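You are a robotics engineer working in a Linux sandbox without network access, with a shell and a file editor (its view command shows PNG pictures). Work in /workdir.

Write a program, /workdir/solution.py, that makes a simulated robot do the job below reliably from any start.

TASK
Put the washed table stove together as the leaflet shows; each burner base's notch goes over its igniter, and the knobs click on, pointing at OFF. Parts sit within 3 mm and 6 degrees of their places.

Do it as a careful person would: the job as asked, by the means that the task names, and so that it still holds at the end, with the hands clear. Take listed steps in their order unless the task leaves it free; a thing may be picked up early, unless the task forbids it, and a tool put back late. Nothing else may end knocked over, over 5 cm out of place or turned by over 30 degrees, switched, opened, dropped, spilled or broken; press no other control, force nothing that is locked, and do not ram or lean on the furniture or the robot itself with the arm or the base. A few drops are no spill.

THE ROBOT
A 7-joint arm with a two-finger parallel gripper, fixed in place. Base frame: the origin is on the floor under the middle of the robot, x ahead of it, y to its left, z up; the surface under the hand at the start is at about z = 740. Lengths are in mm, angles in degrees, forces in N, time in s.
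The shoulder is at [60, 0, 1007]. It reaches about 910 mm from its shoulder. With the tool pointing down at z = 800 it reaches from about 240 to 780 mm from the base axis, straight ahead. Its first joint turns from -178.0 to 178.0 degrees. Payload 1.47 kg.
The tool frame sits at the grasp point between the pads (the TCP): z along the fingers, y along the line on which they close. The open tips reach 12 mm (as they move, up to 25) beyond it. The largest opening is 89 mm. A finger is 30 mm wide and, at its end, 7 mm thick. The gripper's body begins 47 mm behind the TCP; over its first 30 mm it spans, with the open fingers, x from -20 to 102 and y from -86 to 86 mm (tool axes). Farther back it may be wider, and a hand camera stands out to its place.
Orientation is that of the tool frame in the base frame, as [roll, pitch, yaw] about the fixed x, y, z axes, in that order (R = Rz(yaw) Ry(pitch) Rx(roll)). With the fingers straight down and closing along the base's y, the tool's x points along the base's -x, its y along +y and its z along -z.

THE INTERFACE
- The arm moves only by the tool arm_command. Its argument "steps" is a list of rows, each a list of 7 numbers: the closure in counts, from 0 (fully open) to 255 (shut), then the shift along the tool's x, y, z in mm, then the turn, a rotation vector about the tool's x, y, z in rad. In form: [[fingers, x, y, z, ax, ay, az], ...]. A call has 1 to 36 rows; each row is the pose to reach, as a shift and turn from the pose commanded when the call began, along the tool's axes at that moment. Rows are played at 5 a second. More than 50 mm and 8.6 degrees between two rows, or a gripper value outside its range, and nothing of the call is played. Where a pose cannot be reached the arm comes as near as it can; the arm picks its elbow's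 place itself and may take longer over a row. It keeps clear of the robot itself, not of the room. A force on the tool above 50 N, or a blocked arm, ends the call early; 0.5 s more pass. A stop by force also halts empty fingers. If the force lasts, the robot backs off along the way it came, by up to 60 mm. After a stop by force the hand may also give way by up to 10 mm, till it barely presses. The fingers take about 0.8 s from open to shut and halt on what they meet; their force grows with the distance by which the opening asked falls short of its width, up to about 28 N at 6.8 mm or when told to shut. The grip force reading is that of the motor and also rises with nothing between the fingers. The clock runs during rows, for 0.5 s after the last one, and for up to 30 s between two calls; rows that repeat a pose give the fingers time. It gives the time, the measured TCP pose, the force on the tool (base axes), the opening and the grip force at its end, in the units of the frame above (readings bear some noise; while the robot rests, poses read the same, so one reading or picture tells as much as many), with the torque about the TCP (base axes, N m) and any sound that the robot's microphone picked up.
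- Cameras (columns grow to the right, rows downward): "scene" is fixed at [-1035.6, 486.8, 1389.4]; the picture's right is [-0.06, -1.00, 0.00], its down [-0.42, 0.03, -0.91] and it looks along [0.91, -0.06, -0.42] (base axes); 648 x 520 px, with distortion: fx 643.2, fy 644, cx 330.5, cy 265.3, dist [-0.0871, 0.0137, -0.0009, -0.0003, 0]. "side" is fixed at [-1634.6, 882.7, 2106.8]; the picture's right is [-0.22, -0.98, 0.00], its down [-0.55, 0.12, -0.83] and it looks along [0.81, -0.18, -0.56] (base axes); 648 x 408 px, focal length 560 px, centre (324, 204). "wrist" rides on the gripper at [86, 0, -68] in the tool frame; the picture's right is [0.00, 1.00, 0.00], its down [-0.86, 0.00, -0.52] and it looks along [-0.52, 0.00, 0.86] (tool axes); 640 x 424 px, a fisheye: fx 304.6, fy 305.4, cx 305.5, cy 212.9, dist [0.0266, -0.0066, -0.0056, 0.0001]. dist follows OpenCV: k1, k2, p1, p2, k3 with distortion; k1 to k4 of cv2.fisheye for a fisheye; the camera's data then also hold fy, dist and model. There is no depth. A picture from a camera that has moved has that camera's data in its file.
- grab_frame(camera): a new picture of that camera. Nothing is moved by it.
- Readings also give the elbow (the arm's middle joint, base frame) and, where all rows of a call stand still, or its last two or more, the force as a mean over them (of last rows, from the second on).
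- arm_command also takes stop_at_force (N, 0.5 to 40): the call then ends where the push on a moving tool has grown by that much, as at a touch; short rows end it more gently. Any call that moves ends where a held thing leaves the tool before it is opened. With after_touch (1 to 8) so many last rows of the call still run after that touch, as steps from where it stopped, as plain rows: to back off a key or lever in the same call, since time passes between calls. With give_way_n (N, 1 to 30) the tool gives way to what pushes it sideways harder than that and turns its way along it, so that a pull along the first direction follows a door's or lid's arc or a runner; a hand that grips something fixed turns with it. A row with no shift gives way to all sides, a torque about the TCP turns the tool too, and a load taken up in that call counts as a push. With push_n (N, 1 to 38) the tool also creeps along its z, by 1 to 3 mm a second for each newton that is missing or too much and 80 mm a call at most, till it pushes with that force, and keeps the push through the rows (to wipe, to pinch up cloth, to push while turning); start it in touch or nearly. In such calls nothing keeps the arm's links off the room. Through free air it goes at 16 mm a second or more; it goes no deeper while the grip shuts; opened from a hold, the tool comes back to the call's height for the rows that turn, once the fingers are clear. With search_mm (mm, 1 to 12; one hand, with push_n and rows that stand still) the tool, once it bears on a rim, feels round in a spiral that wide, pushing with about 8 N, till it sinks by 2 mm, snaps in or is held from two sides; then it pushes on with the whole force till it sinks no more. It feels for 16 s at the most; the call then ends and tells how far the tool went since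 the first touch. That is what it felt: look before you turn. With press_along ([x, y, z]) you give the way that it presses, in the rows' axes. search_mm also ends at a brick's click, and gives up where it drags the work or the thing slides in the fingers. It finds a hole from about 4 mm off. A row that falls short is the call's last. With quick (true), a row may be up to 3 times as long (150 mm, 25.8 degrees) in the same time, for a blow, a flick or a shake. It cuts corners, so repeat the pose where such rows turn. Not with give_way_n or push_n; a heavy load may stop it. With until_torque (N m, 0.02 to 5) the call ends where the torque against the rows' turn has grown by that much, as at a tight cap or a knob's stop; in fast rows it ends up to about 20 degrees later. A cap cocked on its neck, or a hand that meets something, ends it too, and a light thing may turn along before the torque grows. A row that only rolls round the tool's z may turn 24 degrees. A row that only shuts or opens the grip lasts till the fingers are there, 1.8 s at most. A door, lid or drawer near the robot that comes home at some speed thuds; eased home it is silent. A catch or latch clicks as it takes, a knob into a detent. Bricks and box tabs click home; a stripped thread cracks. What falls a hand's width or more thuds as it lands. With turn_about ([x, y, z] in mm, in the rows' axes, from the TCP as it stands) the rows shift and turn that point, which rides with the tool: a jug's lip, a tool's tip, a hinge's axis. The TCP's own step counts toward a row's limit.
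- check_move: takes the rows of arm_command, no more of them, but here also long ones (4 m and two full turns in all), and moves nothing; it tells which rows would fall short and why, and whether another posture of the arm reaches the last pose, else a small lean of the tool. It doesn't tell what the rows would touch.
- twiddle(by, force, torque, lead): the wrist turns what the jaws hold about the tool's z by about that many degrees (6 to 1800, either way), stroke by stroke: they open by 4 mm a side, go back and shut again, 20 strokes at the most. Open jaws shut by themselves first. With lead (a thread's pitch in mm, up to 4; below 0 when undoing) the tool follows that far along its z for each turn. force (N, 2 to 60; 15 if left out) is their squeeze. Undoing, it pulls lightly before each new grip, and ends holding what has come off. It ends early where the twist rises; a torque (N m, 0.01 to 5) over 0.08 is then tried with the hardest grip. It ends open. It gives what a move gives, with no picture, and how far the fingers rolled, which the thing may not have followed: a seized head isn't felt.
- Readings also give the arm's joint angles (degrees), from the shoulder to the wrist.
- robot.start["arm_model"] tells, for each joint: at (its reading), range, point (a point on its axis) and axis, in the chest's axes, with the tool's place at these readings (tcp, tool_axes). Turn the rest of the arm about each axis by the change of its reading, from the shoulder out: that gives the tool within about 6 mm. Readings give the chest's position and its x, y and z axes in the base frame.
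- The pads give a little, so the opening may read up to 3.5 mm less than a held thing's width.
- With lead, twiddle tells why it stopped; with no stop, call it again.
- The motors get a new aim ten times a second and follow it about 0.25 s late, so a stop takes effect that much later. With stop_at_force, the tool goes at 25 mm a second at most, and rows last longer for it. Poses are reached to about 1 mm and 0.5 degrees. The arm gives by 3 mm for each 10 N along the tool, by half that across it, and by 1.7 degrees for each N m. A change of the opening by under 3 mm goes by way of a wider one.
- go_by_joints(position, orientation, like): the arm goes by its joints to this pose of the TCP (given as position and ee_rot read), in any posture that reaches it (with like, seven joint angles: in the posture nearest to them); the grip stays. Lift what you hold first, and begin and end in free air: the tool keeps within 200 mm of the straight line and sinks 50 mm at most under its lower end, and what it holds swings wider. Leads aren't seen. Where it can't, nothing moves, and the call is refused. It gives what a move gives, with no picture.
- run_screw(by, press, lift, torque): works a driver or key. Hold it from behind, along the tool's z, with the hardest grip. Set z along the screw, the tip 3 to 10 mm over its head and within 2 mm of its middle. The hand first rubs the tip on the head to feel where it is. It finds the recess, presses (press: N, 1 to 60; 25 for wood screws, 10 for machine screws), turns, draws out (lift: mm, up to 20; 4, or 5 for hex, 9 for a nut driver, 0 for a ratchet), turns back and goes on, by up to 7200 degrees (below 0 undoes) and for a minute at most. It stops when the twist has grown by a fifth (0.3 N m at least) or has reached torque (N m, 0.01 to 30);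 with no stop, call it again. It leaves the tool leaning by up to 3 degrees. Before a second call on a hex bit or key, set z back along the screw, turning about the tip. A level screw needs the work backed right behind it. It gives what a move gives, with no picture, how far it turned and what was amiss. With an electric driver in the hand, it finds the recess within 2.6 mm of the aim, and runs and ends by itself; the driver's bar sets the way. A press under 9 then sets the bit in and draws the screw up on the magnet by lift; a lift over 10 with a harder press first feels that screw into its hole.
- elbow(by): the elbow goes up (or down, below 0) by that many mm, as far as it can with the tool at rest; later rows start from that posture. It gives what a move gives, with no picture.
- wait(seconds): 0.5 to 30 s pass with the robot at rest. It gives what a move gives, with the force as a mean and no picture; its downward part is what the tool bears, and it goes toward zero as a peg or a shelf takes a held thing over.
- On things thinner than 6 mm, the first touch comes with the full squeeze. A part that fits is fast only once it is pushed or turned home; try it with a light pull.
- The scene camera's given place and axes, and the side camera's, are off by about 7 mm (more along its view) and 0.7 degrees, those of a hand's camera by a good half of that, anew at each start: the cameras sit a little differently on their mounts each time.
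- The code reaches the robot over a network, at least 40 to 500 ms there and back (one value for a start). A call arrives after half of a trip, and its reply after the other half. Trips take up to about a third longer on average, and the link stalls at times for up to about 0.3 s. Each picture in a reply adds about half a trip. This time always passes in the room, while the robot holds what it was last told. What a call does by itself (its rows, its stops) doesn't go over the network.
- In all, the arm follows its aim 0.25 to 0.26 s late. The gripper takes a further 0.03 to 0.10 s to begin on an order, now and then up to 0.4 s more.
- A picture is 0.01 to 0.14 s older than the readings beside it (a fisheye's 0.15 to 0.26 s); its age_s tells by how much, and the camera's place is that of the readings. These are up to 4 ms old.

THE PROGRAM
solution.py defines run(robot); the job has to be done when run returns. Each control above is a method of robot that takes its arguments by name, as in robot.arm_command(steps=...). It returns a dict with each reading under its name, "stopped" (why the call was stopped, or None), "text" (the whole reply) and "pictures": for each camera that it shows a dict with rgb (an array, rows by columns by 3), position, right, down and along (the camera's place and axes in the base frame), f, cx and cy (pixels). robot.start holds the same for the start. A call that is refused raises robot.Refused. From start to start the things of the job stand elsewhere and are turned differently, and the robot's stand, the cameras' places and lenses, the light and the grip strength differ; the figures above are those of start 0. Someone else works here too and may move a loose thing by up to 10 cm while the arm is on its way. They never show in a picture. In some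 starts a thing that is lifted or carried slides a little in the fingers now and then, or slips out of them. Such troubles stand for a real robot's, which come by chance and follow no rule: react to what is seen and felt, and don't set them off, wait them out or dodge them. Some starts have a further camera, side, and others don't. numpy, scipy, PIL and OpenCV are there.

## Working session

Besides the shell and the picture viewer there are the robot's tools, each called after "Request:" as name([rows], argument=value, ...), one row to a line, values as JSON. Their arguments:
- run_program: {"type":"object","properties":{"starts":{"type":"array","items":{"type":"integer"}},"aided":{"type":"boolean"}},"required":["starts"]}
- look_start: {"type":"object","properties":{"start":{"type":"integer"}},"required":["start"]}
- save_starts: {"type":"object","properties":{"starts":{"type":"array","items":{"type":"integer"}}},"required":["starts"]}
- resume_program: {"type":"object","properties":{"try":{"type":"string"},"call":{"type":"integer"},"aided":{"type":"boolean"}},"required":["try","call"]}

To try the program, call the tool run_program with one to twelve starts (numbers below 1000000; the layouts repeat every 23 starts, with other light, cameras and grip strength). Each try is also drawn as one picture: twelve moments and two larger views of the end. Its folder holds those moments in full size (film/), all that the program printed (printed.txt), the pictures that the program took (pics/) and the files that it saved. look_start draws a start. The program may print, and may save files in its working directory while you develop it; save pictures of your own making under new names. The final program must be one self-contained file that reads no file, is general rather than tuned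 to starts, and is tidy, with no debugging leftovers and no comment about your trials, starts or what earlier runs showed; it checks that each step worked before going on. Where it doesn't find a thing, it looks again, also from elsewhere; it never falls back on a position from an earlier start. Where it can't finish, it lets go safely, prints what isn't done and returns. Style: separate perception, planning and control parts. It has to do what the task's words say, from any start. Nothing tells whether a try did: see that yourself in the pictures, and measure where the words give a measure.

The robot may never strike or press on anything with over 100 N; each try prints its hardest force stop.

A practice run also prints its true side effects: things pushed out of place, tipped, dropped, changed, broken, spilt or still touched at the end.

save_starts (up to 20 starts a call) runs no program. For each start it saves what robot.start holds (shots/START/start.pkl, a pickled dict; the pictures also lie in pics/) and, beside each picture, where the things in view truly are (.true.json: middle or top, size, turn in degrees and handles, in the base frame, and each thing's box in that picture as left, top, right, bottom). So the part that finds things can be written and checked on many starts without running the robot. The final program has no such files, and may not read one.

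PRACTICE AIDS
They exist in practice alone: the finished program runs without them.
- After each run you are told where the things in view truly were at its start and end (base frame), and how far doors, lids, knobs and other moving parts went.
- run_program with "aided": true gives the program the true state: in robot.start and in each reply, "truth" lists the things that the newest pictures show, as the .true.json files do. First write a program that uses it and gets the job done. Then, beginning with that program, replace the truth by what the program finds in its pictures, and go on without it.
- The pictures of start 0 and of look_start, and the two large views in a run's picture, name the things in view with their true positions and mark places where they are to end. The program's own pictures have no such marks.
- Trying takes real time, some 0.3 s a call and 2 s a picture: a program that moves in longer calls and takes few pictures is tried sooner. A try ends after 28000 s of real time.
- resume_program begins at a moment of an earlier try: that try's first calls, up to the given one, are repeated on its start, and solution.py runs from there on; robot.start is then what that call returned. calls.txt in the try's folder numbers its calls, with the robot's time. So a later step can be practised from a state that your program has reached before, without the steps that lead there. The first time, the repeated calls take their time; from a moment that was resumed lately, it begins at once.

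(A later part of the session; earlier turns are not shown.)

```bash
cd /workdir; cat src/a_head.py src/c_plan.py
```

```text
"""Puts the table stove together: pans, burner bases, flame rings, caps, grates, knobs.

Perception fits outline models of the parts to the wrist camera's pictures, planning picks
views, grasps and paths that are in reach and clear, control moves the arm, and the job at
the end ties them together. Lengths are in mm, angles in degrees, poses are 4 x 4 matrices.
"""
import itertools
from collections import Counter
from contextlib import suppress
from dataclasses import dataclass, field

import cv2
import numpy as np
from scipy.spatial.transform import Rotation

# ======================================================================================
# Geometry
# ======================================================================================

X, Y, Z = np.eye(3)


def shift(x=0.0, y=0.0, z=0.0):
    pose = np.eye(4)
    pose[:3, 3] = x, y, z
    return pose


def spin(vector):
    """The turn about a rotation vector that is given in degrees."""
    pose = np.eye(4)
    pose[:3, :3] = cv2.Rodrigues(np.radians(np.asarray(vector, float)))[0]
    return pose


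def inverse(pose):
    return np.linalg.inv(pose)


def apply(pose, points):
    return np.asarray(points, float) @ pose[:3, :3].T + pose[:3, 3]


def wrap(angle, period=360.0):
    return (angle + period / 2) % period - period / 2


def unit(vectors):
    return vectors / (np.linalg.norm(vectors, axis=-1, keepdims=True) + 1e-12)


def radial(angles):
    a = np.radians(angles)
    return np.stack([np.cos(a), np.sin(a), np.zeros_like(a)], -1)


def bearing(vector):
    return float(np.degrees(np.arctan2(vector[1], vector[0])))


def turn_vector(pose):
    return Rotation.from_matrix(pose[:3, :3]).as_rotvec(degrees=True)


def tilt_and_yaw(pose):
    """Splits an upright pose's turn into a level rotation vector and a turn about the vertical."""
    axis = np.cross(Z, pose[:3, 2])
    tilt = unit(axis) * np.degrees(np.arctan2(np.linalg.norm(axis), pose[2, 2]))
    return tilt, bearing((spin(-tilt) @ pose)[:3, 0])


def tilt_of(pose):
    return float(np.degrees(np.arccos(np.clip(pose[2, 2], -1, 1))))


def level_pose(point, yaw):
    return shift(*point) @ spin(Z * yaw)


def moved_to(pose, point):
    return shift(*(np.asarray(point) - pose[:3, 3])) @ pose


def apart(a, b):
    return float(np.linalg.norm(a[:2, 3] - b[:2, 3]))


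def grid(xs, ys, z):
    x, y = np.meshgrid(xs, ys)
    return np.stack([x, y, np.full_like(x, z, dtype=float)], -1)


def box_corners(box):
    return np.array(list(itertools.product(*zip(*box))), float)


# ======================================================================================
# What the things and the hand measure
# ======================================================================================


@dataclass(frozen=True)
class Kind:
    """A sort of part. Its frame is at the middle of its foot, x toward its notch or pointer."""
    name: str
    family: str
    radius: float
    height: float
    bore: float = 0.0
    seat: float = 0.0       # height of its foot over the stove's top, once in place
    lead_in: float = 0.0    # height over that seat at which it begins to engage
    period: float = 0.0     # the turn after which it looks the same; 0 if it is round


PAN = Kind("drip pan", "pan", 59.5, 14, 27.2, 0, 20)
LARGE_BASE = Kind("large burner base", "base", 29.1, 17, 11, 5, 15, 360)
SMALL_BASE = Kind("small burner base", "base", 23.1, 17, 8.5, 5, 15, 360)
LARGE_RING = Kind("large flame ring", "ring", 26.8, 12, 16.5, 17, 5)
SMALL_RING = Kind("small flame ring", "ring", 20.8, 12, 14, 17, 5)
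LARGE_CAP = Kind("large burner cap", "cap", 28.9, 14, 0, 23, 6)
SMALL_CAP = Kind("small burner cap", "cap", 22.9, 14, 0, 23, 6)
GRATE = Kind("wire grate", "grate", 108, 50, 0, 0, 8, 90)
KNOB = Kind("gas knob", "knob", 18, 24, 0, 3, 10, 360)
KINDS = (PAN, LARGE_BASE, SMALL_BASE, LARGE_RING, SMALL_RING, LARGE_CAP, SMALL_CAP, GRATE, KNOB)

BASE_BODY, NOTCH_DEPTH, NOTCH_HALF = 12.2, 8.0, 3.7
CAP_SPIGOT = 6.0
KNOB_SKIRT, KNOB_BAR, KNOB_STRIPE = 10.0, (17.0, 6.0), 25.0
PAN_LIP, PAN_PINCH = 7.0, 56.6
WIRE, GRATE_HALF, PRONG_HEIGHT, PRONG_TIP = 3.35, 74.0, 46.4, 34.0
GRATE_WIRES = np.array([apply(spin(Z * (45 + 90 * k)), ends) for k in range(4) for ends in (
    [(104.6, 0, 3.5), (0, 104.6, 3.5)],
    [(104.6, 0, 3.5), (97.5, 0, 40)],
    [(97.5, 0, 40), (86, 0, PRONG_HEIGHT)],
    [(86, 0, PRONG_HEIGHT), (PRONG_TIP, 0, PRONG_HEIGHT)])])

# The stove's frame lies in its top, midway between the jets: x to the small burner, y to OFF.
STOVE_HEIGHT, STOVE_X, STOVE_Y = 66.0, (-200.0, 200.0), (-146.0, 94.0)
BURNER_X, JET_RADII, STEM_Y = (-98.0, 98.0), (9.75, 7.27), -120.0
RIB_FACES, RIB_HEIGHT = np.array([-84.0, -78.0, 78.0, 84.0]), 5.0
BOARD_HEIGHT = 8.0
# The leaflet is a card stand behind the stove; its frame is at the middle of its front edge.
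LEAFLET_HALF, LEAFLET_HEIGHT, LEAFLET_SLOPE = 210.0, 265.0, 0.5
TABLE_GUESS = 740.0

TOOL_DOWN = np.diag([1.0, -1.0, -1.0, 1.0])
FULL_OPENING = 89.0
CAMERA_PLACE, CAMERA_SLANT = np.array([86.5, 0.0, -67.7]), 31.1


def tip_reach(opening):
    """How far the fingertips stand beyond the TCP; they swing on links of 55 mm."""
    return float(np.sqrt(55.0 ** 2 - (opening / 2 - 9.0) ** 2) - 30.0)


def finger_boxes(opening):
    """Boxes, as low and high corners in the tool frame, that enclose both fingers."""
    tip, pad = tip_reach(opening), opening / 2
    boxes = []
    for half, thick, start, end in ((15, 7.5, 0, 14), (15, 13, 14, 30), (16, 21, 30, 46), (18, 36, 46, 75)):
        boxes.append([(-half, pad, tip - end), (half, pad + thick, tip - start)])
        boxes.append([(-half, -pad - thick, tip - end), (half, -pad, tip - start)])
    return np.array(boxes, float)


HAND_BOXES = np.array([[(-20, -86, -110), (20, 86, -47)],
                       [(0, -24, -125), (104, 24, -47)],
                       [(-45, -62, -290), (45, 62, -77)]], float)


def kind_cloud(kind):
    """Points on a part's surface, in its own frame."""
    if kind is GRATE:
        steps = np.linspace(0, 1, 24)[:, None, None]
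        axes = (GRATE_WIRES[:, 0] * (1 - steps) + GRATE_WIRES[:, 1] * steps).reshape(-1, 3)
        return np.vstack([axes + WIRE * way for way in (X, -X, Y, -Y, Z)] + [axes - WIRE * Z])
    ring = radial(np.arange(0, 360, 5.0 if kind is PAN else 10.0))
    if kind is KNOB:
        bar = grid(np.linspace(-KNOB_BAR[0], KNOB_BAR[0], 6), (-KNOB_BAR[1], KNOB_BAR[1]), kind.height)
        return np.vstack([ring * kind.radius, ring * kind.radius + KNOB_SKIRT * Z, bar.reshape(-1, 3)])
    if kind is PAN:
        return np.vstack([ring * kind.radius + kind.height * Z, ring * kind.radius + 4 * Z, ring * 42 + 3 * Z])
    shoulder = BASE_BODY if kind.family == "base" else kind.height
    foot = CAP_SPIGOT if kind.family == "cap" else 0
    return np.vstack([ring * kind.radius + foot * Z, ring * kind.radius + shoulder * Z,
                      ring * 15 + kind.height * Z, ring * 14])


CLOUDS = {kind: kind_cloud(kind) for kind in KINDS}


@dataclass(eq=False)
class Part:
    kind: Kind
    pose: np.ndarray
    support: float = 1.0
    side: int = None    # the burner that it has been put on

    @property
    def middle(self):
        return apply(self.pose, Z * self.kind.height / 2)


@dataclass(eq=False)
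class Scene:
    """What is known of the table: the stove, the parts, the boards that they dry on, and the leaflet."""
    stove: np.ndarray
    white: np.ndarray = field(default_factory=lambda: np.ones(3))
    parts: list = field(default_factory=list)
    boards: np.ndarray = field(default_factory=lambda: np.zeros((0, 3)))
    leaflet: np.ndarray = None

    @property
    def top(self):
        return self.stove[2, 3]

    @property
    def table(self):
        return self.top - STOVE_HEIGHT

    @property
    def back(self):
        return bearing(self.stove[:3, 1])

    @property
    def loose(self):
        return [part for part in self.parts if part.side is None]

    def still_loose(self, kind):
        """How many parts of this kind have yet to be put in place."""
        done = sum(part.kind is kind and part.side is not None for part in self.parts)
        return (2 if kind in (PAN, GRATE, KNOB) else 1) - done

    def side_of(self, point):
        return int(apply(inverse(self.stove), point)[0] > 0)

    def at(self, x, y, z=0.0):
        return apply(self.stove, (x, y, z))

    def over_stove(self, points, margin=0.0):
        x, y, _ = np.moveaxis(apply(inverse(self.stove), points), -1, 0)
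        return (np.abs(x) < STOVE_X[1] + margin) & (y > STOVE_Y[0] - margin) & (y < STOVE_Y[1] + margin)

    def hides(self, points, eye):
        """Which of the points the stove's body hides from an eye above it."""
        share = (self.top - points[..., 2:]) / np.maximum(eye[2] - points[..., 2:], 1.0)
        return (points[..., 2] < self.top - 20) & self.over_stove(points + share * (eye - points), 1.0)

    def fitted(self, family, side):
        """The part of this family that has been put on a burner, or None."""
        return next((part for part in self.parts if part.kind.family == family and part.side == side), None)

    def could_be_loose(self, seen):
        """Whether a part could lie where it seems to, and is not one that has been put in place already."""
        x, y, z = apply(inverse(self.stove), seen.pose[:3, 3])
        if self.over_stove(seen.middle):
            fitted = filter(None, (self.fitted(seen.kind.family, side) for side in (0, 1)))
            return -5 < z < 55 and not any(apart(seen.pose, part.pose) < 12 for part in fitted)
        on_leaflet = abs(x) < 190 and y > 205
        return y > -260 and -20 < z + STOVE_HEIGHT < 30 and not on_leaflet

    def is_dubious(self, part):
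        """Whether a loose part may be a mere likeness; a bare burner looks much like a base."""
        return part.support < (0.85 if self.over_stove(part.middle) else 0.65)

    def forget_loose(self, unwanted):
        self.parts = [part for part in self.parts if part.side is not None or not unwanted(part)]

    def move_stove(self, pose):
        for part in self.parts:
            if part.side is not None:
                part.pose = pose @ inverse(self.stove) @ part.pose
        self.stove = pose



# ======================================================================================
# Planning: the arm's reach
# ======================================================================================


def tool_pose(point, yaw, lean=0.0, roll=0.0):
    """The hand pointing down with its camera toward `yaw`; a lean swings the tips that way too."""
    return level_pose(point, yaw) @ spin(-lean * Y) @ spin(roll * X) @ TOOL_DOWN


class Reach:
    """The arm's kinematics with the elbow up, and paths on which the wrist never winds past its end."""

    LOW = np.array([-170, -75, -1, 36, -75, 14, -164])
    HIGH = np.array([170, 100, 1, 166, 75, 140, 164])

    def __init__(self, start):
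        model, chest = start["arm_model"], np.array(start["chest position"], float)
        self.at = np.array(model["at"], float)
        self.points = np.array(model["point"], float) + chest
        self.axes = unit(np.array(model["axis"], float))
        self.tool = shift(*(np.array(model["tcp"]) + chest))
        self.tool[:3, :3] = np.array(model["tool_axes"], float).T
        self.shoulder = self.points[1]

    def azimuth(self, point):
        return bearing(point - self.shoulder)

    def wind(self, pose):
        """How far the camera is turned from facing straight away from the shoulder."""
        return wrap(tilt_and_yaw(pose @ TOOL_DOWN)[1] - self.azimuth(pose[:3, 3]))

    def _forward(self, joints):
        pose, points, axes = np.eye(4), [], []
        for point, axis, angle in zip(self.points, self.axes, joints - self.at):
            points.append(apply(pose, point))
            axes.append(pose[:3, :3] @ axis)
            turn = spin(axis * angle)
            turn[:3, 3] = point - turn[:3, :3] @ point
            pose = pose @ turn
        pose, axes = pose @ self.tool, np.array(axes)
        return pose, np.hstack([np.radians(np.cross(axes, pose[:3, 3] - points)) / 5, axes]).T

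    def joints(self, pose):
        """The joint angles for a pose, or None if it is not well within reach."""
        joints = np.array([self.azimuth(pose[:3, 3]), 15, 0, 105, 0, 60, -self.wind(pose)])
        free = [0, 1, 3, 4, 5, 6]
        for _ in range(14):
            now, slopes = self._forward(joints)
            miss = np.concatenate([(pose[:3, 3] - now[:3, 3]) / 5, turn_vector(pose @ inverse(now))])
            if np.linalg.norm(miss) < 0.2:
                return joints if ((joints > self.LOW) & (joints < self.HIGH)).all() else None
            slopes = slopes[:, free]
            step = np.linalg.solve(slopes.T @ slopes + 0.002 * np.eye(6), slopes.T @ miss)
            joints[free] += step * min(1.0, 30 / np.abs(step).max())
        return None

    def reaches(self, *poses):
        return all(self.joints(pose) is not None for pose in poses)

    def path(self, waypoints, step, turn):
        """Poses along straight legs through the waypoints, at most `step` and `turn` apart."""
        marks = []
        for pose in waypoints:
            tilt = tilt_and_yaw(pose @ TOOL_DOWN)[0]
            marks.append(np.r_[pose[:3, 3], tilt, self.azimuth(pose[:3, 3]) + self.wind(pose)])
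        poses = []
        for a, b in zip(marks, marks[1:]):
            count = int(np.ceil(max(np.linalg.norm((b - a)[:3]) / step, np.linalg.norm((b - a)[3:]) / turn, 1)))
            for mark in np.linspace(a, b, count + 1)[1:]:
                poses.append(shift(*mark[:3]) @ spin(mark[3:6]) @ spin(mark[6] * Z) @ TOOL_DOWN)
        return poses


def view_pose(target, distance, yaw, lean, aim=0.0):
    """The tool pose that shows the target from a distance, `aim` degrees off the fingers' side."""
    turned = tool_pose((0, 0, 0), yaw, lean)
    slant = np.radians(CAMERA_SLANT - aim)
    sight = np.array([-np.sin(slant), 0, np.cos(slant)])
    return moved_to(turned, np.asarray(target) - apply(turned, CAMERA_PLACE + distance * sight))


# ======================================================================================
# Planning: room for the hand
# ======================================================================================


def stove_cloud():
    xs, ys = np.linspace(*STOVE_X, 68), np.linspace(*STOVE_Y, 41)
    walls = [grid(a, b, z) for a, b in ((xs, STOVE_Y), (STOVE_X, ys)) for z in (0, -15, -30, -45, -60)]
    studs = [grid(BURNER_X, (0,), 20), grid(BURNER_X, (STEM_Y,), 13), grid((140, 150, 160), (107,), -30)]
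    along = np.linspace(-22, 22, 8)
    ribs = [grid(x + a, b, RIB_HEIGHT) for x in BURNER_X for a, b in ((along, RIB_FACES), (RIB_FACES, along))]
    return np.vstack([points.reshape(-1, 3) for points in walls + studs + ribs + [grid(xs[::3], ys[::3], 0)]])


def leaflet_cloud(half_width):
    """The leaflet's sloping face and its two sides, in its own frame."""
    xs, depth = np.linspace(-half_width, half_width, 32), LEAFLET_SLOPE * LEAFLET_HEIGHT
    points = []
    for z in np.linspace(0, LEAFLET_HEIGHT, 20):
        points += [grid(xs, (LEAFLET_SLOPE * z,), z), grid(xs[[0, -1]], np.arange(LEAFLET_SLOPE * z, depth, 20), z)]
    return np.vstack([each.reshape(-1, 3) for each in points])


def box_gap(points, boxes):
    """The least distance from some points to some boxes; below 0 if one is inside."""
    if not len(points):
        return np.inf
    over = np.abs(points[:, None] - boxes.mean(1)) - (boxes[:, 1] - boxes[:, 0]) / 2
    return float((np.linalg.norm(np.maximum(over, 0), axis=2) + np.minimum(over.max(2), 0)).min())


def lowest_tip(tool, opening):
    return apply(tool, np.vstack([box_corners(box) for box in finger_boxes(opening)[:2]]))[:, 2].min()


class Room:
    """The obstacles as points, to tell how far the hand and what it holds stay from them.

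    The leaflet's sides are known less well, so they count as a margin to keep to, not as a wall."""

    FIXED = stove_cloud()

    def __init__(self, scene, without=None):
        clouds = [apply(part.pose, CLOUDS[part.kind]) for part in scene.parts if part is not without]
        leaflet, doubt = scene.leaflet, 0.0
        if leaflet is None:
            leaflet, doubt = scene.stove @ shift(y=155, z=-STOVE_HEIGHT), 20.0
        clouds += [apply(scene.stove, self.FIXED), apply(leaflet, leaflet_cloud(LEAFLET_HALF - 15 - doubt)), scene.boards]
        self.points = np.vstack(clouds)
        self.margin = apply(leaflet, leaflet_cloud(LEAFLET_HALF + doubt))
        self.table = scene.table

    @staticmethod
    def _hand_gap(points, tool, opening):
        local = apply(inverse(tool), points)
        local = local[(np.abs(local - (30, 0, -130)) < (110, 120, 190)).all(1)]
        return min(box_gap(local[local[:, 2] > -95], finger_boxes(opening)), box_gap(local, HAND_BOXES) - 4)

    def gap(self, tool, opening):
        if lowest_tip(tool, opening) < self.table + 0.3:
            return -1.0
        return min(self._hand_gap(self.points, tool, opening), 30.0)

    def side_gap(self, tool, opening):
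        """The gap to what stands higher than the fingertips."""
        return min(self._hand_gap(self.points[self.points[:, 2] > lowest_tip(tool, opening)], tool, opening), 30.0)

    def leaflet_gap(self, tool, opening):
        return min(self._hand_gap(self.margin, tool, opening), 30.0)

    def load_gap(self, kind, pose):
        half = GRATE_HALF + WIRE if kind is GRATE else kind.radius
        local = apply(inverse(pose), self.points)
        if kind is not GRATE:
            local = np.column_stack([np.hypot(local[:, 0], local[:, 1]), np.zeros(len(local)), local[:, 2]])
        return box_gap(local, np.array([[(-half, -half, 0), (half, half, kind.height)]], float))


# ======================================================================================
# Planning: grasps, views and paths
# ======================================================================================


@dataclass(eq=False)
class Grasp:
    hand: np.ndarray    # the tool's pose in the part's frame
    width: float        # of the part between the pads
    play: float         # how much wider the fingers come and go
    cost: float

    @property
    def opening(self):
        return self.width + self.play


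def pad_on(point, yaw, lean, roll, width, depth, along=0.0):
    """The tool pose that has a point between the pads, `depth` from their ends."""
    return tool_pose(point, yaw, lean, roll) @ shift(x=-along, z=depth - tip_reach(width))


def upright_grasps(width, low, high, yaws, plays, leans=(0, 10, -10, 20, -20, 28)):
    """Grasps on two opposite sides of a part, with the pads reaching from its height `low` up."""
    for yaw, lean, play in itertools.product(yaws, leans, plays):
        along, slant = -np.clip(lean / 3, -6, 6), np.radians(abs(lean))
        depth = ((high - low) / 2 - (15 - abs(along)) * np.sin(slant)) / np.cos(slant)
        hand = pad_on(Z * (low + high) / 2, yaw, lean, 0, width, depth, along)
        yield Grasp(hand, width, play, 0.08 * abs(lean) + 0.1 * (plays[0] - play))


def grasps_for(kind):
    yaws = np.arange(0, 360, 10.0)
    if kind is PAN:
        pinches = list(upright_grasps(5, PAN_LIP, kind.height, (90, -90), (10,), (0, 8, -8)))
        return [Grasp(spin(Z * yaw) @ shift(PAN_PINCH) @ pinch.hand, pinch.width, pinch.play, 3 * pinch.cost)
                for yaw in yaws for pinch in pinches]
    if kind is GRATE:
        return [Grasp(pad_on(radial(yaw) * 52 + PRONG_HEIGHT * Z, yaw + turn, lean, roll, 2 * WIRE, 20), 2 * WIRE, 16,
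                      0.06 * np.hypot(lean, roll) + (turn == 0))
                for yaw, turn, lean, roll in itertools.product((45, 135, 225, 315), (180, 0), *[(0, 10, -10, 20, -20)] * 2)]
    low, high = {"base": (2, BASE_BODY), "ring": (2, kind.height), "cap": (4, kind.height),
                 "knob": (1.5, KNOB_SKIRT)}[kind.family]
    grasps = list(upright_grasps(2 * kind.radius, low, high, yaws, (14, 8)))
    if kind.family == "base":
        for grasp in grasps:
            grasp.cost += 2 * grasp.hand[0, 1] ** 4
    if kind is KNOB:
        # Pads that meet the bar's corners turn the knob after they have closed.
        for grasp in grasps:
            grasp.cost += 6 * (5 < abs(wrap(bearing(grasp.hand[:3, 1]), 180)) < 45)
        grasps += upright_grasps(2 * KNOB_BAR[0], KNOB_SKIRT + 1.2, kind.height, (90, -90), (14, 8))
        for grasp in grasps:
            grasp.cost += 2.5
        grasps += upright_grasps(2 * KNOB_BAR[1], KNOB_SKIRT + 1.2, kind.height, (0, 180), (14, 8))
    return grasps


def place_of(scene, kind, side):
    """Where a part is to end, with its notch to the igniter in front or its pointer to OFF."""
    point = scene.at(BURNER_X[side], STEM_Y if kind is KNOB else 0, kind.seat)
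    return level_pose(point, scene.back + (180 if kind.family == "base" else 0))


def seat_of(scene, kind, side):
    """That place, shifted onto the middle of the part below if that is what takes it."""
    place = place_of(scene, kind, side)
    below = scene.fitted({"ring": "base", "cap": "ring"}.get(kind.family), side)
    return moved_to(place, (*below.middle[:2], place[2, 3])) if below else place


def raised(pose, height):
    return shift(z=height) @ pose


def backed(tool, distance):
    return tool @ shift(z=-distance)


class Planner:
    """Chooses grasps, views and paths."""

    APPROACH, EASY_REACH = 40.0, 480.0

    def __init__(self, reach, scene):
        self.reach, self.scene = reach, scene
        self.tried = []     # tool poses of earlier grasps; a second attempt avoids them

    def _hand_cost(self, room, tool, grasp, rise):
        """How awkward it is to have the hand there, and to get to it; infinite if it can't be."""
        wind = abs(self.reach.wind(tool))
        if wind > 160 or min(room.gap(tool, grasp.width), room.gap(tool, grasp.opening)) < 0.3:
            return np.inf
        gap = min(room.side_gap(backed(tool, back), grasp.opening) for back in (0, 15, self.APPROACH))
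        if gap < 1 or not self.reach.reaches(tool, backed(tool, self.APPROACH), raised(tool, rise)):
            return np.inf
        margin = min(room.leaflet_gap(pose, grasp.opening) for pose in (tool, backed(tool, self.APPROACH)))
        return 0.6 * max(0, 9 - gap) + 0.4 * max(0, 15 - margin) + (wind / 120) ** 2

    def landing(self, kind, seat, grasp, hand, room):
        """The cheapest of the seat's equal turns for a part that is held so, and its cost."""
        seats = [seat @ spin(Z * turn) for turn in np.arange(0, 360, kind.period or 15)]
        best = np.inf, None
        for pose in sorted(seats, key=lambda pose: abs(self.reach.wind(pose @ hand))):
            if (self.reach.wind(pose @ hand) / 120) ** 2 < best[0] - 0.05:
                best = min(best, (self._hand_cost(room, pose @ hand, grasp, 60), pose), key=lambda pair: pair[0])
        return best

    def grasp(self, part, seat):
        """The best grasp with which a part can be both taken and set on its seat, or None."""
        room = Room(self.scene, without=part)
        rise = max(30.0, self.scene.top + 20 - part.pose[2, 3])

        def least(grasp):
            return grasp.cost + (self.reach.wind(part.pose @ grasp.hand) / 120) ** 2

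        best = np.inf, None
        for grasp in sorted(grasps_for(part.kind), key=least):
            if least(grasp) >= best[0]:
                break
            tool = part.pose @ grasp.hand
            cost = grasp.cost + self._hand_cost(room, tool, grasp, rise)
            cost += 1.5 * self.scene.hides(part.pose[:3, 3], apply(tool, CAMERA_PLACE))
            cost += 3 * sum(apart(tool, other) < 12 and tool[:3, 0] @ other[:3, 0] > 0.9 for other in self.tried)
            if cost < best[0] - 0.05:
                cost += self.landing(part.kind, seat, grasp, grasp.hand, room)[0]
                best = min(best, (cost, grasp), key=lambda pair: pair[0])
        return best[1]

    def perches(self, azimuth):
        """Poses high above the table: where the upper arm is upright and can roll on the spot, and farther out."""
        return [tool_pose((*(self.reach.shoulder + distance * radial(azimuth))[:2], self.scene.table + 360), azimuth)
                for distance in (self.EASY_REACH, self.EASY_REACH + 100)]

    def viewpoint(self, target, distance, choices):
        """The first of the (yaw, lean, aim) choices that is in reach and clear, or None."""
        room = Room(self.scene)
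        for extra, (yaw, lean, aim) in itertools.product((0, 35, 70), choices):
            pose = view_pose(target, distance + extra, yaw, lean, aim)
            gap = min(room.gap(pose, FULL_OPENING), room.leaflet_gap(pose, FULL_OPENING))
            if gap >= 12 and self.reach.reaches(pose):
                return pose
        return None

    def overhead(self, target, distance, yaw=None, aslant=False):
        """A view of the target from as nearly above as the arm allows, or else from one side."""
        out = self.reach.azimuth(target)
        wanted = out if yaw is None else yaw
        yaws = sorted(out + np.array([0, 45, -45, 90, -90, 135, -135]), key=lambda y: abs(wrap(y - wanted)))
        slants = ((0, 3), (10, 0)) if aslant else ((20, 11), (8, 16), (0, 14), (30, 10), (-15, 0))
        return self.viewpoint(target, distance, [(y, lean, aim) for lean, aim in slants for y in yaws])

    def _climb(self, pose, z):
        """Waypoints up to the height z: straight above the pose, then toward easy reach if they must."""
        top = raised(pose, max(0.0, z - pose[2, 3]))
        if z <= pose[2, 3] or self.reach.reaches(top):
            return [top]
        out = (pose[:3, 3] - self.reach.shoulder) * (1, 1, 0)
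        easier = shift(*(unit(out) * np.sign(self.EASY_REACH - np.linalg.norm(out)) * 12))
        poses = [pose]
        while pose[2, 3] < z - 0.1:
            pose = raised(pose, min(20.0, z - pose[2, 3]))
            for _ in range(8):
                if self.reach.reaches(pose):
                    break
                pose = easier @ pose
            poses = poses + [pose] if apart(pose, poses[0]) > 1 else [pose]
        return poses

    def route(self, start, goal, opening, load=None):
        """Waypoints from start to goal, straight or up, across and down, as low as leaves a safe gap.

        `load` is the part in the fingers and its pose in the tool's frame."""
        room = Room(self.scene, load[0] if load else None)

        def gap(pose):
            margin = room.leaflet_gap(pose, opening)
            hand = min(room.gap(pose, opening), max(margin, 4 + 0.02 * margin))
            return min(hand, room.load_gap(load[0].kind, pose @ load[1])) if load else hand

        def inward(pose):
            x, y, _ = apply(inverse(self.scene.stove), pose[:3, 3])
            return moved_to(pose, (*self.scene.at(x, np.clip(y, -60, 0))[:2], pose[2, 3]))

        def ways():
            yield [start, goal]
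            lowest, highest = sorted((start[2, 3], goal[2, 3]))
            for z in np.r_[np.arange(lowest + 20, highest, 20), highest + np.array([0, 25, 50, 80, 120])]:
                up, down = self._climb(start, z), self._climb(goal, z)[::-1]
                yield up + down
                yield up + [inward(up[-1]), inward(down[0])] + down

        best = 2.0, None
        for way in ways():
            poses = [way[0]] + self.reach.path(way, 20, 12)
            least = np.inf
            for pose in poses:
                least = min(least, gap(pose))
                if least <= best[0]:
                    break
            if least > best[0] and self.reach.reaches(*(pose for pose in poses[::3] + way if not np.allclose(pose, start))):
                best = least, way + [goal]
                if least >= 14:
                    break
        if best[1] is None:
            return None
        return [pose for before, pose in zip([start] + best[1], best[1]) if not np.allclose(before, pose)] or [goal]
```

```bash
cd /workdir; cat src/d_control.py src/e_job.py | head -420
```

```text
# ======================================================================================
# Control
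# ======================================================================================


class Trouble(Exception):
    """A step did not work out; it may be tried again."""


class Stuck(Exception):
    """The job cannot be finished."""


class Arm:
    """Moves the hand in straight lines and takes its pictures.

    Single readings scatter round the commanded pose, so `aim` follows that pose by dead reckoning
    and is only drawn toward them, the more so the greater its variance `doubt` has grown."""

    MOST_ROWS, ROW_TURN, DRIFT = 34, 7.8, 0.004

    def __init__(self, robot):
        self.robot = robot
        self.reading = robot.start
        self.reach = Reach(robot.start)
        self.mount = np.eye(4)
        self.camera_place, self.offset = CAMERA_PLACE, np.zeros(3)
        self.counts = 0
        self.aim, self.doubt = self.tool, 1.0
        self.snaps = 0

    @property
    def tool(self):
        pose = shift(*(self.reading["position"] + self.offset))
        pose[:3, :3] = Rotation.from_euler("xyz", self.reading["ee_rot"], degrees=True).as_matrix()
        return pose

    @property
    def opening(self):
        return float(self.reading["grip_width"])

    @property
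    def roll(self):
        """How far the upper arm has rolled from the posture with the elbow up."""
        return abs(self.reading["joint angles"][2])

    def look(self):
        picture = self.robot.grab_frame(camera="wrist")["pictures"]["wrist"]
        reading = self.tool
        tool = moved_to(reading, picture["position"] - reading[:3, :3] @ self.camera_place)
        return dev_save(View(picture, tool, reading, self.opening, self.mount), picture) #DBG
        return View(picture, tool, reading, self.opening, self.mount)

    def match_readings(self, views):
        """Takes out the steady offset between the tool's readings and the camera's given places."""
        rows = [np.hstack([view.reading[:3, :3], np.eye(3)]) for view in views] + [0.5 * np.eye(3, 6)]
        gaps = [view.given[:3, 3] - view.reading[:3, 3] for view in views] + [0.5 * CAMERA_PLACE]
        self.camera_place, offset = np.linalg.lstsq(np.vstack(rows), np.concatenate(gaps), rcond=None)[0].reshape(2, 3)
        self.offset = self.offset + offset
        self.aim = shift(*offset) @ self.aim

    def _call(self, control, aim=None, **arguments):
        try:
            self.reading = reading = control(**arguments)
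        except self.robot.Refused as refusal:
            raise Trouble(f"a move was refused ({refusal})") from refusal
        self.snaps += "snap" in str(reading.get("heard"))
        miss = inverse(aim) @ self.tool if aim is not None else None
        if miss is None or reading["stopped"] or np.linalg.norm(miss[:3, 3]) > 7 or np.linalg.norm(turn_vector(miss)) > 1.5:
            self.aim, self.doubt = self.tool, 2.0
            return
        way = np.linalg.norm(aim[:3, 3] - self.aim[:3, 3])
        self.doubt += (self.DRIFT * way) ** 2 + 0.3
        trust = self.doubt / (self.doubt + 1 + way / 50)
        self.aim = aim @ twist(np.r_[trust * miss[:3, 3], 0.35 * turn_vector(miss)])
        self.doubt *= 1 - trust

    def _play(self, poses, **options):
        back = inverse(self.aim)
        rows = [[self.counts, *map(float, local[:3, 3]), *map(float, np.radians(turn_vector(local)))]
                for local in (back @ pose for pose in poses)]
        self._call(self.robot.arm_command, poses[-1], steps=rows, **options)

    def _check_arrival(self, goal, within=8.0):
        if self.reading["stopped"]:
            raise Trouble("the arm was " + self.reading["stopped"])
        miss = inverse(goal) @ self.tool
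        if np.linalg.norm(miss[:3, 3]) > within or np.linalg.norm(turn_vector(miss)) > 3:
            raise Trouble("the arm fell short of its aim")

    def follow(self, waypoints, step=45.0, rest=1):
        """Goes through the waypoints; raises Trouble if the arm is stopped or falls short."""
        poses = self.reach.path([self.aim] + list(waypoints), step, self.ROW_TURN)
        while poses:
            back = inverse(self.aim)
            turned = [np.linalg.norm(turn_vector(back @ pose)) > 165 for pose in poses[:self.MOST_ROWS]]
            count = turned.index(True) if any(turned) else len(turned)
            rows, poses = poses[:count], poses[count:]
            self._play(rows + rows[-1:] * (0 if poses else rest))
            self._check_arrival(rows[-1])

    def probe(self, goal, force, step):
        """Goes slowly toward the goal; tells whether it met something on the way."""
        step = max(step, np.linalg.norm(goal[:3, 3] - self.aim[:3, 3]) / (self.MOST_ROWS - 1))
        poses = self.reach.path([self.aim, goal], step, self.ROW_TURN)
        self._play(poses + poses[-1:], stop_at_force=force)
        if "force" in (self.reading["stopped"] or ""):
            return True
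        self._check_arrival(goal, 4 + 0.45 * force)
        return False

    def _push_down(self, poses, force, **options):
        self._play(poses, push_n=force, press_along=(self.aim[:3, :3].T @ -Z).tolist(), **options)
        self.aim = moved_to(self.aim, (*self.aim[:2, 3], self.tool[2, 3]))

    def wiggle_in(self, radius, force):
        """Pushes down lightly while going round in circles that widen and close again."""
        shares = np.linspace(0, 1, self.MOST_ROWS)
        offsets = radial(1440 * shares) * radius * np.sqrt(4 * shares * (1 - shares))[:, None]
        self._push_down([shift(*offset) @ self.aim for offset in offsets], force)

    def feel_in(self, width, force):
        """Feels round in a spiral for the place where the held part sinks."""
        self._push_down([self.aim] * 3, force, search_mm=width)
        self.aim = self.tool
        log(' feel', self.reading['text'].split('chest axes')[1][56:].split('truth')[0].replace('\n', ' | ')[:260]) #DBG

    def swing_to(self, pose):
        """Goes by the joints, to the posture with the elbow up."""
        angles = Rotation.from_matrix(pose[:3, :3]).as_euler("xyz", degrees=True)
        joints = self.reach.joints(pose)
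        if joints is None:
            raise Trouble("the pose is out of reach")
        self._call(self.robot.go_by_joints, position=pose[:3, 3].tolist(), orientation=angles.tolist(), like=joints.tolist())
        self._check_arrival(pose)

    def lift_elbow(self):
        """Brings the elbow back up if it has wandered off to one side."""
        if self.roll > 40:
            log(' elbow', self.reading["joint angles"][2]) #DBG
            with suppress(Trouble):
                self._call(self.robot.elbow, self.aim, by=200)

    def set_opening(self, opening):
        """Sets the opening for the moves that follow."""
        self.counts = int(np.clip(round((FULL_OPENING + 0.6 - opening) / 0.352), 0, 255))

    def grip(self, opening):
        self.set_opening(opening)
        self._play([self.aim] * 3)


# ======================================================================================
# The job
# ======================================================================================

STEPS = [(kind, side) for kinds in ((PAN, PAN), (LARGE_BASE, SMALL_BASE), (LARGE_RING, SMALL_RING),
                                    (LARGE_CAP, SMALL_CAP), (GRATE, GRATE), (KNOB, KNOB))
         for side, kind in enumerate(kinds)]


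def name_of(kind, side):
    return f"the {('left', 'right')[side]} {kind.name}"


@dataclass(eq=False)
class Hold:
    """A part in the fingers."""
    part: Part
    grasp: Grasp
    hand: np.ndarray    # the tool's pose in the part's frame, as last seen
    width: float        # the opening that was read on gripping it


class Job:
    SEARCH_HEIGHT = TABLE_GUESS + 345
    SURVEY = ((390, -90), (380, 130), (0, -170), (-380, 100), (-390, -90))
    WIDER_SURVEY = ((-300, -170), (-300, 0), (-330, 200), (-520, 120), (-520, -120), (-130, -190), (130, -190),
                    (300, -170), (520, -120), (520, 120), (330, 200), (300, 0), (0, 130))
    ATTEMPTS = 10

    def __init__(self, robot):
        self.arm = Arm(robot)
        self.scene = self.planner = self.hold = None
        self.missed = []    # poses at which the part that is wanted next was not got

    # ---- getting about -----------------------------------------------------------------

    def look(self):
        view = self.arm.look()
        view.scene = self.scene
        return view

    def go_clear_to(self, goal, opening=None):
        arm, hold = self.arm, self.hold
        load = (hold.part, inverse(hold.hand)) if hold else None
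        waypoints = self.planner.route(arm.aim, goal, max(arm.opening, opening or 0), load)
        if waypoints is None:
            raise Trouble("no clear way was found")
        if opening:
            arm.set_opening(opening)
        arm.follow(waypoints, rest=2)

    def unroll(self):
        """Brings the arm back to its usual posture; rolled over, its first joint is soon at its end."""
        arm = self.arm
        upright, outer = self.planner.perches(arm.reach.azimuth(arm.aim[:3, 3]))
        with suppress(Trouble):
            self.go_clear_to(upright)
        if arm.tool[2, 3] > upright[2, 3] - 40:
            with suppress(Trouble):
                arm.swing_to(outer)
        log(' UNROLL', arm.reading["joint angles"]) #DBG

    def travel(self, goal, opening=None):
        if self.arm.roll > 90 and not self.hold:
            self.unroll()
        self.go_clear_to(goal, opening)
        self.arm.lift_elbow()

    def look_from(self, pose):
        """The view from a pose, or None if there is no such pose or no getting there."""
        if pose is None:
            return None
        try:
            self.travel(pose, FULL_OPENING)
        except Trouble:
            log(' NOVIEW', __import__('sys').exc_info()[1]) #DBG
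            self.back_off()
            return None
        return self.look()

    def look_down_on(self, target, distance, yaw=None, aslant=False):
        return self.look_from(self.planner.overhead(target, distance, yaw, aslant))

    def back_off(self):
        """Draws the empty hand back if it is close to something."""
        arm = self.arm
        if Room(self.scene).gap(arm.aim, FULL_OPENING) < 12 or arm.aim[2, 3] < self.scene.top + 20:
            with suppress(Trouble):
                arm.follow([backed(arm.aim, 30)], step=10)

    # ---- the stove ---------------------------------------------------------------------

    def find_stove(self):
        """Looks round from high above the table until the stove is seen."""
        arm = self.arm
        first = float(np.clip(arm.reach.azimuth(arm.tool[:3, 3]), -50, 50))
        if arm.tool[2, 3] < self.SEARCH_HEIGHT - 20:
            with suppress(Trouble):
                arm.follow([moved_to(arm.tool, (*arm.tool[:2, 3], self.SEARCH_HEIGHT))])
        for distance, lean, azimuths in ((450, 10, (-50, -25, 0, 25, 50)), (530, 10, (-80, -40, 0, 40, 80)),
                                         (380, 0, (-60, -30, 0, 30, 60))):
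            for azimuth in sorted(azimuths, key=lambda a: abs(a - first)):
                point = arm.reach.shoulder + distance * radial(azimuth)
                with suppress(Trouble):
                    arm.swing_to(tool_pose((*point[:2], self.SEARCH_HEIGHT), azimuth, lean))
                stove = find_bare_stove(arm.look())
                if stove is not None:
                    return stove
        raise Stuck("the stove was not found")

    def measure_stove(self):
        """Places the stove and corrects the camera's mount; gives the views that did it, or none."""
        scene, views = self.scene, []
        for x, turn, lean, distance in ((0, 0, 18, 250), (-30, 115, 0, 215), (-20, 60, -22, 205),
                                        (20, -60, -22, 205), (30, -115, 0, 215), (0, -60, 25, 220)):
            choices = [(scene.back + turn + more, lean * less, 8) for less in (1, 0.6, 0) for more in (0, 20, -20)]
            views.append(self.look_from(self.planner.viewpoint(scene.at(x, -50), distance, choices)))
        views = [view for view in views if view]
        if len(views) < 3:
            return []
        self.arm.match_readings(views)
        fit = calibrate(scene.stove, views)
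        scene.stove, scene.white = fit.pose, white_balance(fit.pose, views)
        log('stove', scene.stove[:3, 3], scene.back, fit.support) #DBG
        return views if fit.support > 0.5 else []

    def check_stove(self):
        """Makes sure that the stove still stands where it did, or follows it; tells whether it has moved."""
        scene = self.scene
        for distance, turn, aslant in ((210, 0, True), (240, 0, False), (300, 45, True)):
            view = self.look_down_on(scene.at(0, -90), distance, scene.back + turn, aslant)
            pose = find_stove_again(scene, view) if view else None
            if pose is not None:
                moved = max(apart(pose @ shift(x), scene.stove @ shift(x)) for x in BURNER_X) > 1.8
                if moved:
                    scene.move_stove(pose)
                return moved
        raise Trouble("the stove was not seen where it stood")

    # ---- finding the next part ---------------------------------------------------------

    def note_parts(self, found, wanted=None, closer=False):
        """Adds to the loose parts. Those of the wanted kind oust older ones, as do closer sightings of the same."""
        def ousts(new, old):
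            return overlap(old, new) and (new.kind is wanted or closer and new.kind is old.kind)

        scene = self.scene
        scene.forget_loose(lambda old: any(ousts(new, old) for new in found))
        scene.parts = [part for part in scene.parts if part.side is not None] + distinct(scene.loose + found)

    def survey(self, spot, distance, wanted=None, aslant=False):
        """Notes the parts that lie on the table round a spot of the stove's frame; gives the view."""
        view = self.look_down_on(self.scene.at(*spot, -STOVE_HEIGHT), distance, aslant=aslant)
        if view:
            self.note_parts(parts_on_table(self.scene, view), wanted)
        return view

    def search_round(self, kind, point):
        """Looks for a part that is not where it was, round that place."""
        scene = self.scene
        out = self.arm.reach.azimuth(point)
        for distance, yaw, aslant in ((290, out, False), (270, out + 90, True), (270, out - 90, True)):
            view = self.look_down_on(point, distance, yaw, aslant)
            if view:
                found = parts_on_table(scene, view, point, 150 + kind.radius)
                if scene.over_stove(point, 40):
                    found += parts_on_stove(scene, view, kind)
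                self.note_parts(found, kind)
                log(' round', [(p.kind.name, round(p.support, 2), dev_err(p)) for p in found if p.kind is kind]) #DBG
                if any(part.kind is kind for part in found):
                    return

    def search_everywhere(self, kind, side):
        """Looks over the table and the stove, at one more spot each time that it is asked to go on."""
        scene = self.scene
        log(' EVERYWHERE') #DBG
        for aslant, spots in itertools.product((False, True), (self.SURVEY, self.WIDER_SURVEY)):
            for spot in sorted(spots, key=lambda spot: -np.sign(spot[0] * BURNER_X[side])):
                self.survey(spot, 280, kind, aslant)
                yield True
            for x in BURNER_X:
                view = self.look_down_on(scene.at(x, -30), 230, scene.back + (45 if spots is self.SURVEY else -45), aslant)
                self.note_parts(parts_on_stove(scene, view, kind) if view else [], kind)
                yield True

    def confirm(self, part, seat):
        """Looks at a part from close by and notes its neighbours; gives the view that bears it out, or None."""
        scene, kind = self.scene, part.kind
        grasp = self.planner.grasp(part, seat)
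        yaw = tilt_and_yaw(part.pose @ grasp.hand @ TOOL_DOWN)[1] if grasp else None
        for distance, aslant in ((130, False), (130, True), (185, False)):
            view = self.look_down_on(part.middle, distance + 0.8 * kind.radius, yaw, aslant)
            seen = refit(part, view, scene.white) if view else None
            if seen is None or not scene.could_be_loose(seen):
                continue
            others = [other for other in parts_on_table(scene, view, seen.middle, 110 + kind.radius) if other.support > 0.6]
            log(' first', dev_err(seen), seen.support) #DBG
            if seen.support < 0.75 and any(overlap(other, seen) and other.support > seen.support + 0.15 for other in others):
                continue
            part.pose, part.support = seen.pose, seen.support
            scene.parts.remove(part)
            self.note_parts(others, closer=True)
            scene.forget_loose(lambda other: overlap(other, part))
            scene.forget_loose(lambda other: scene.over_stove(other.middle) and scene.is_dubious(other))
            scene.parts.append(part)
            scene.boards = board_points(scene, [view], part.middle)
            return view
        scene.parts.remove(part)
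        return None

    def misses(self, part):
        return sum(apart(part.pose, pose) < 15 for pose in self.missed)

    def locate(self, kind, side):
        """The loose part of this kind, of two the one on the burner's side, and a close view that shows it."""
        scene = self.scene
        seat, search = place_of(scene, kind, side), self.search_everywhere(kind, side)

        def is_twin(part):
            return scene.still_loose(kind) > 1 and scene.side_of(part.middle) != side

        def rank(part):
            return max(self.misses(part), 1) + scene.is_dubious(part) + 1.5 * is_twin(part), apart(part.pose, seat)

        while len(self.missed) < 25:
            known = [part for part in scene.loose if part.kind is kind]
            part = min(known, key=rank, default=None)
            # A place that has failed twice may hold a mere likeness, so the search goes on first.
            if (part is None or self.misses(part) == 2 or is_twin(part) and len(known) == 1) and next(search, False):
                continue
            if part is None:
                break
            view = self.confirm(part, seat)
            self.missed.append(part.pose)
            if view:
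                return part, view
            log(' gone', dev_err(part)) #DBG
            if self.misses(part) < 5:
                self.search_round(kind, part.middle)
        raise Stuck(f"{name_of(kind, side)} was not found")

    # ---- taking it ---------------------------------------------------------------------

    def approach(self, part, side, first):
        """Brings the open fingers over the part and gives the grasp, once a second view bears it out."""
        scene, planner = self.scene, self.planner
        part.pose = fit_resting(scene, part, [first]).pose
        views = [first]
        for _ in range(3):
            planned, grasp = part.pose, planner.grasp(part, seat_of(scene, part.kind, side))
            if grasp is None:
                scene.forget_loose(lambda other: other.support < 0.8 and apart(other.pose, part.pose) < 100)
                self.search_round(part.kind, part.middle)
                raise Trouble("no grasp is in reach and clear")
            self.travel(backed(planned @ grasp.hand, planner.APPROACH), grasp.opening)
            views.append(self.look())
            fit = fit_resting(scene, part, views)
            log(' second', dev_err(Part(part.kind, fit.pose)), fit.support, fit.seen, 'z', fit.pose[2, 3] - scene.table, 'cost', grasp.cost, grasp.play, 'wind', self.arm.reach.wind(planned @ grasp.hand)) #DBG
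            if fit.support < 0.42:
                planner.tried.append(planned @ grasp.hand)
                raise Trouble("it was not seen again where it had been")
            part.pose = fit.pose
            change = inverse(planned) @ part.pose
            if np.linalg.norm(change[:3, 3]) < 2.5 and np.linalg.norm(turn_vector(change)) < 4:
                break
        return grasp
```

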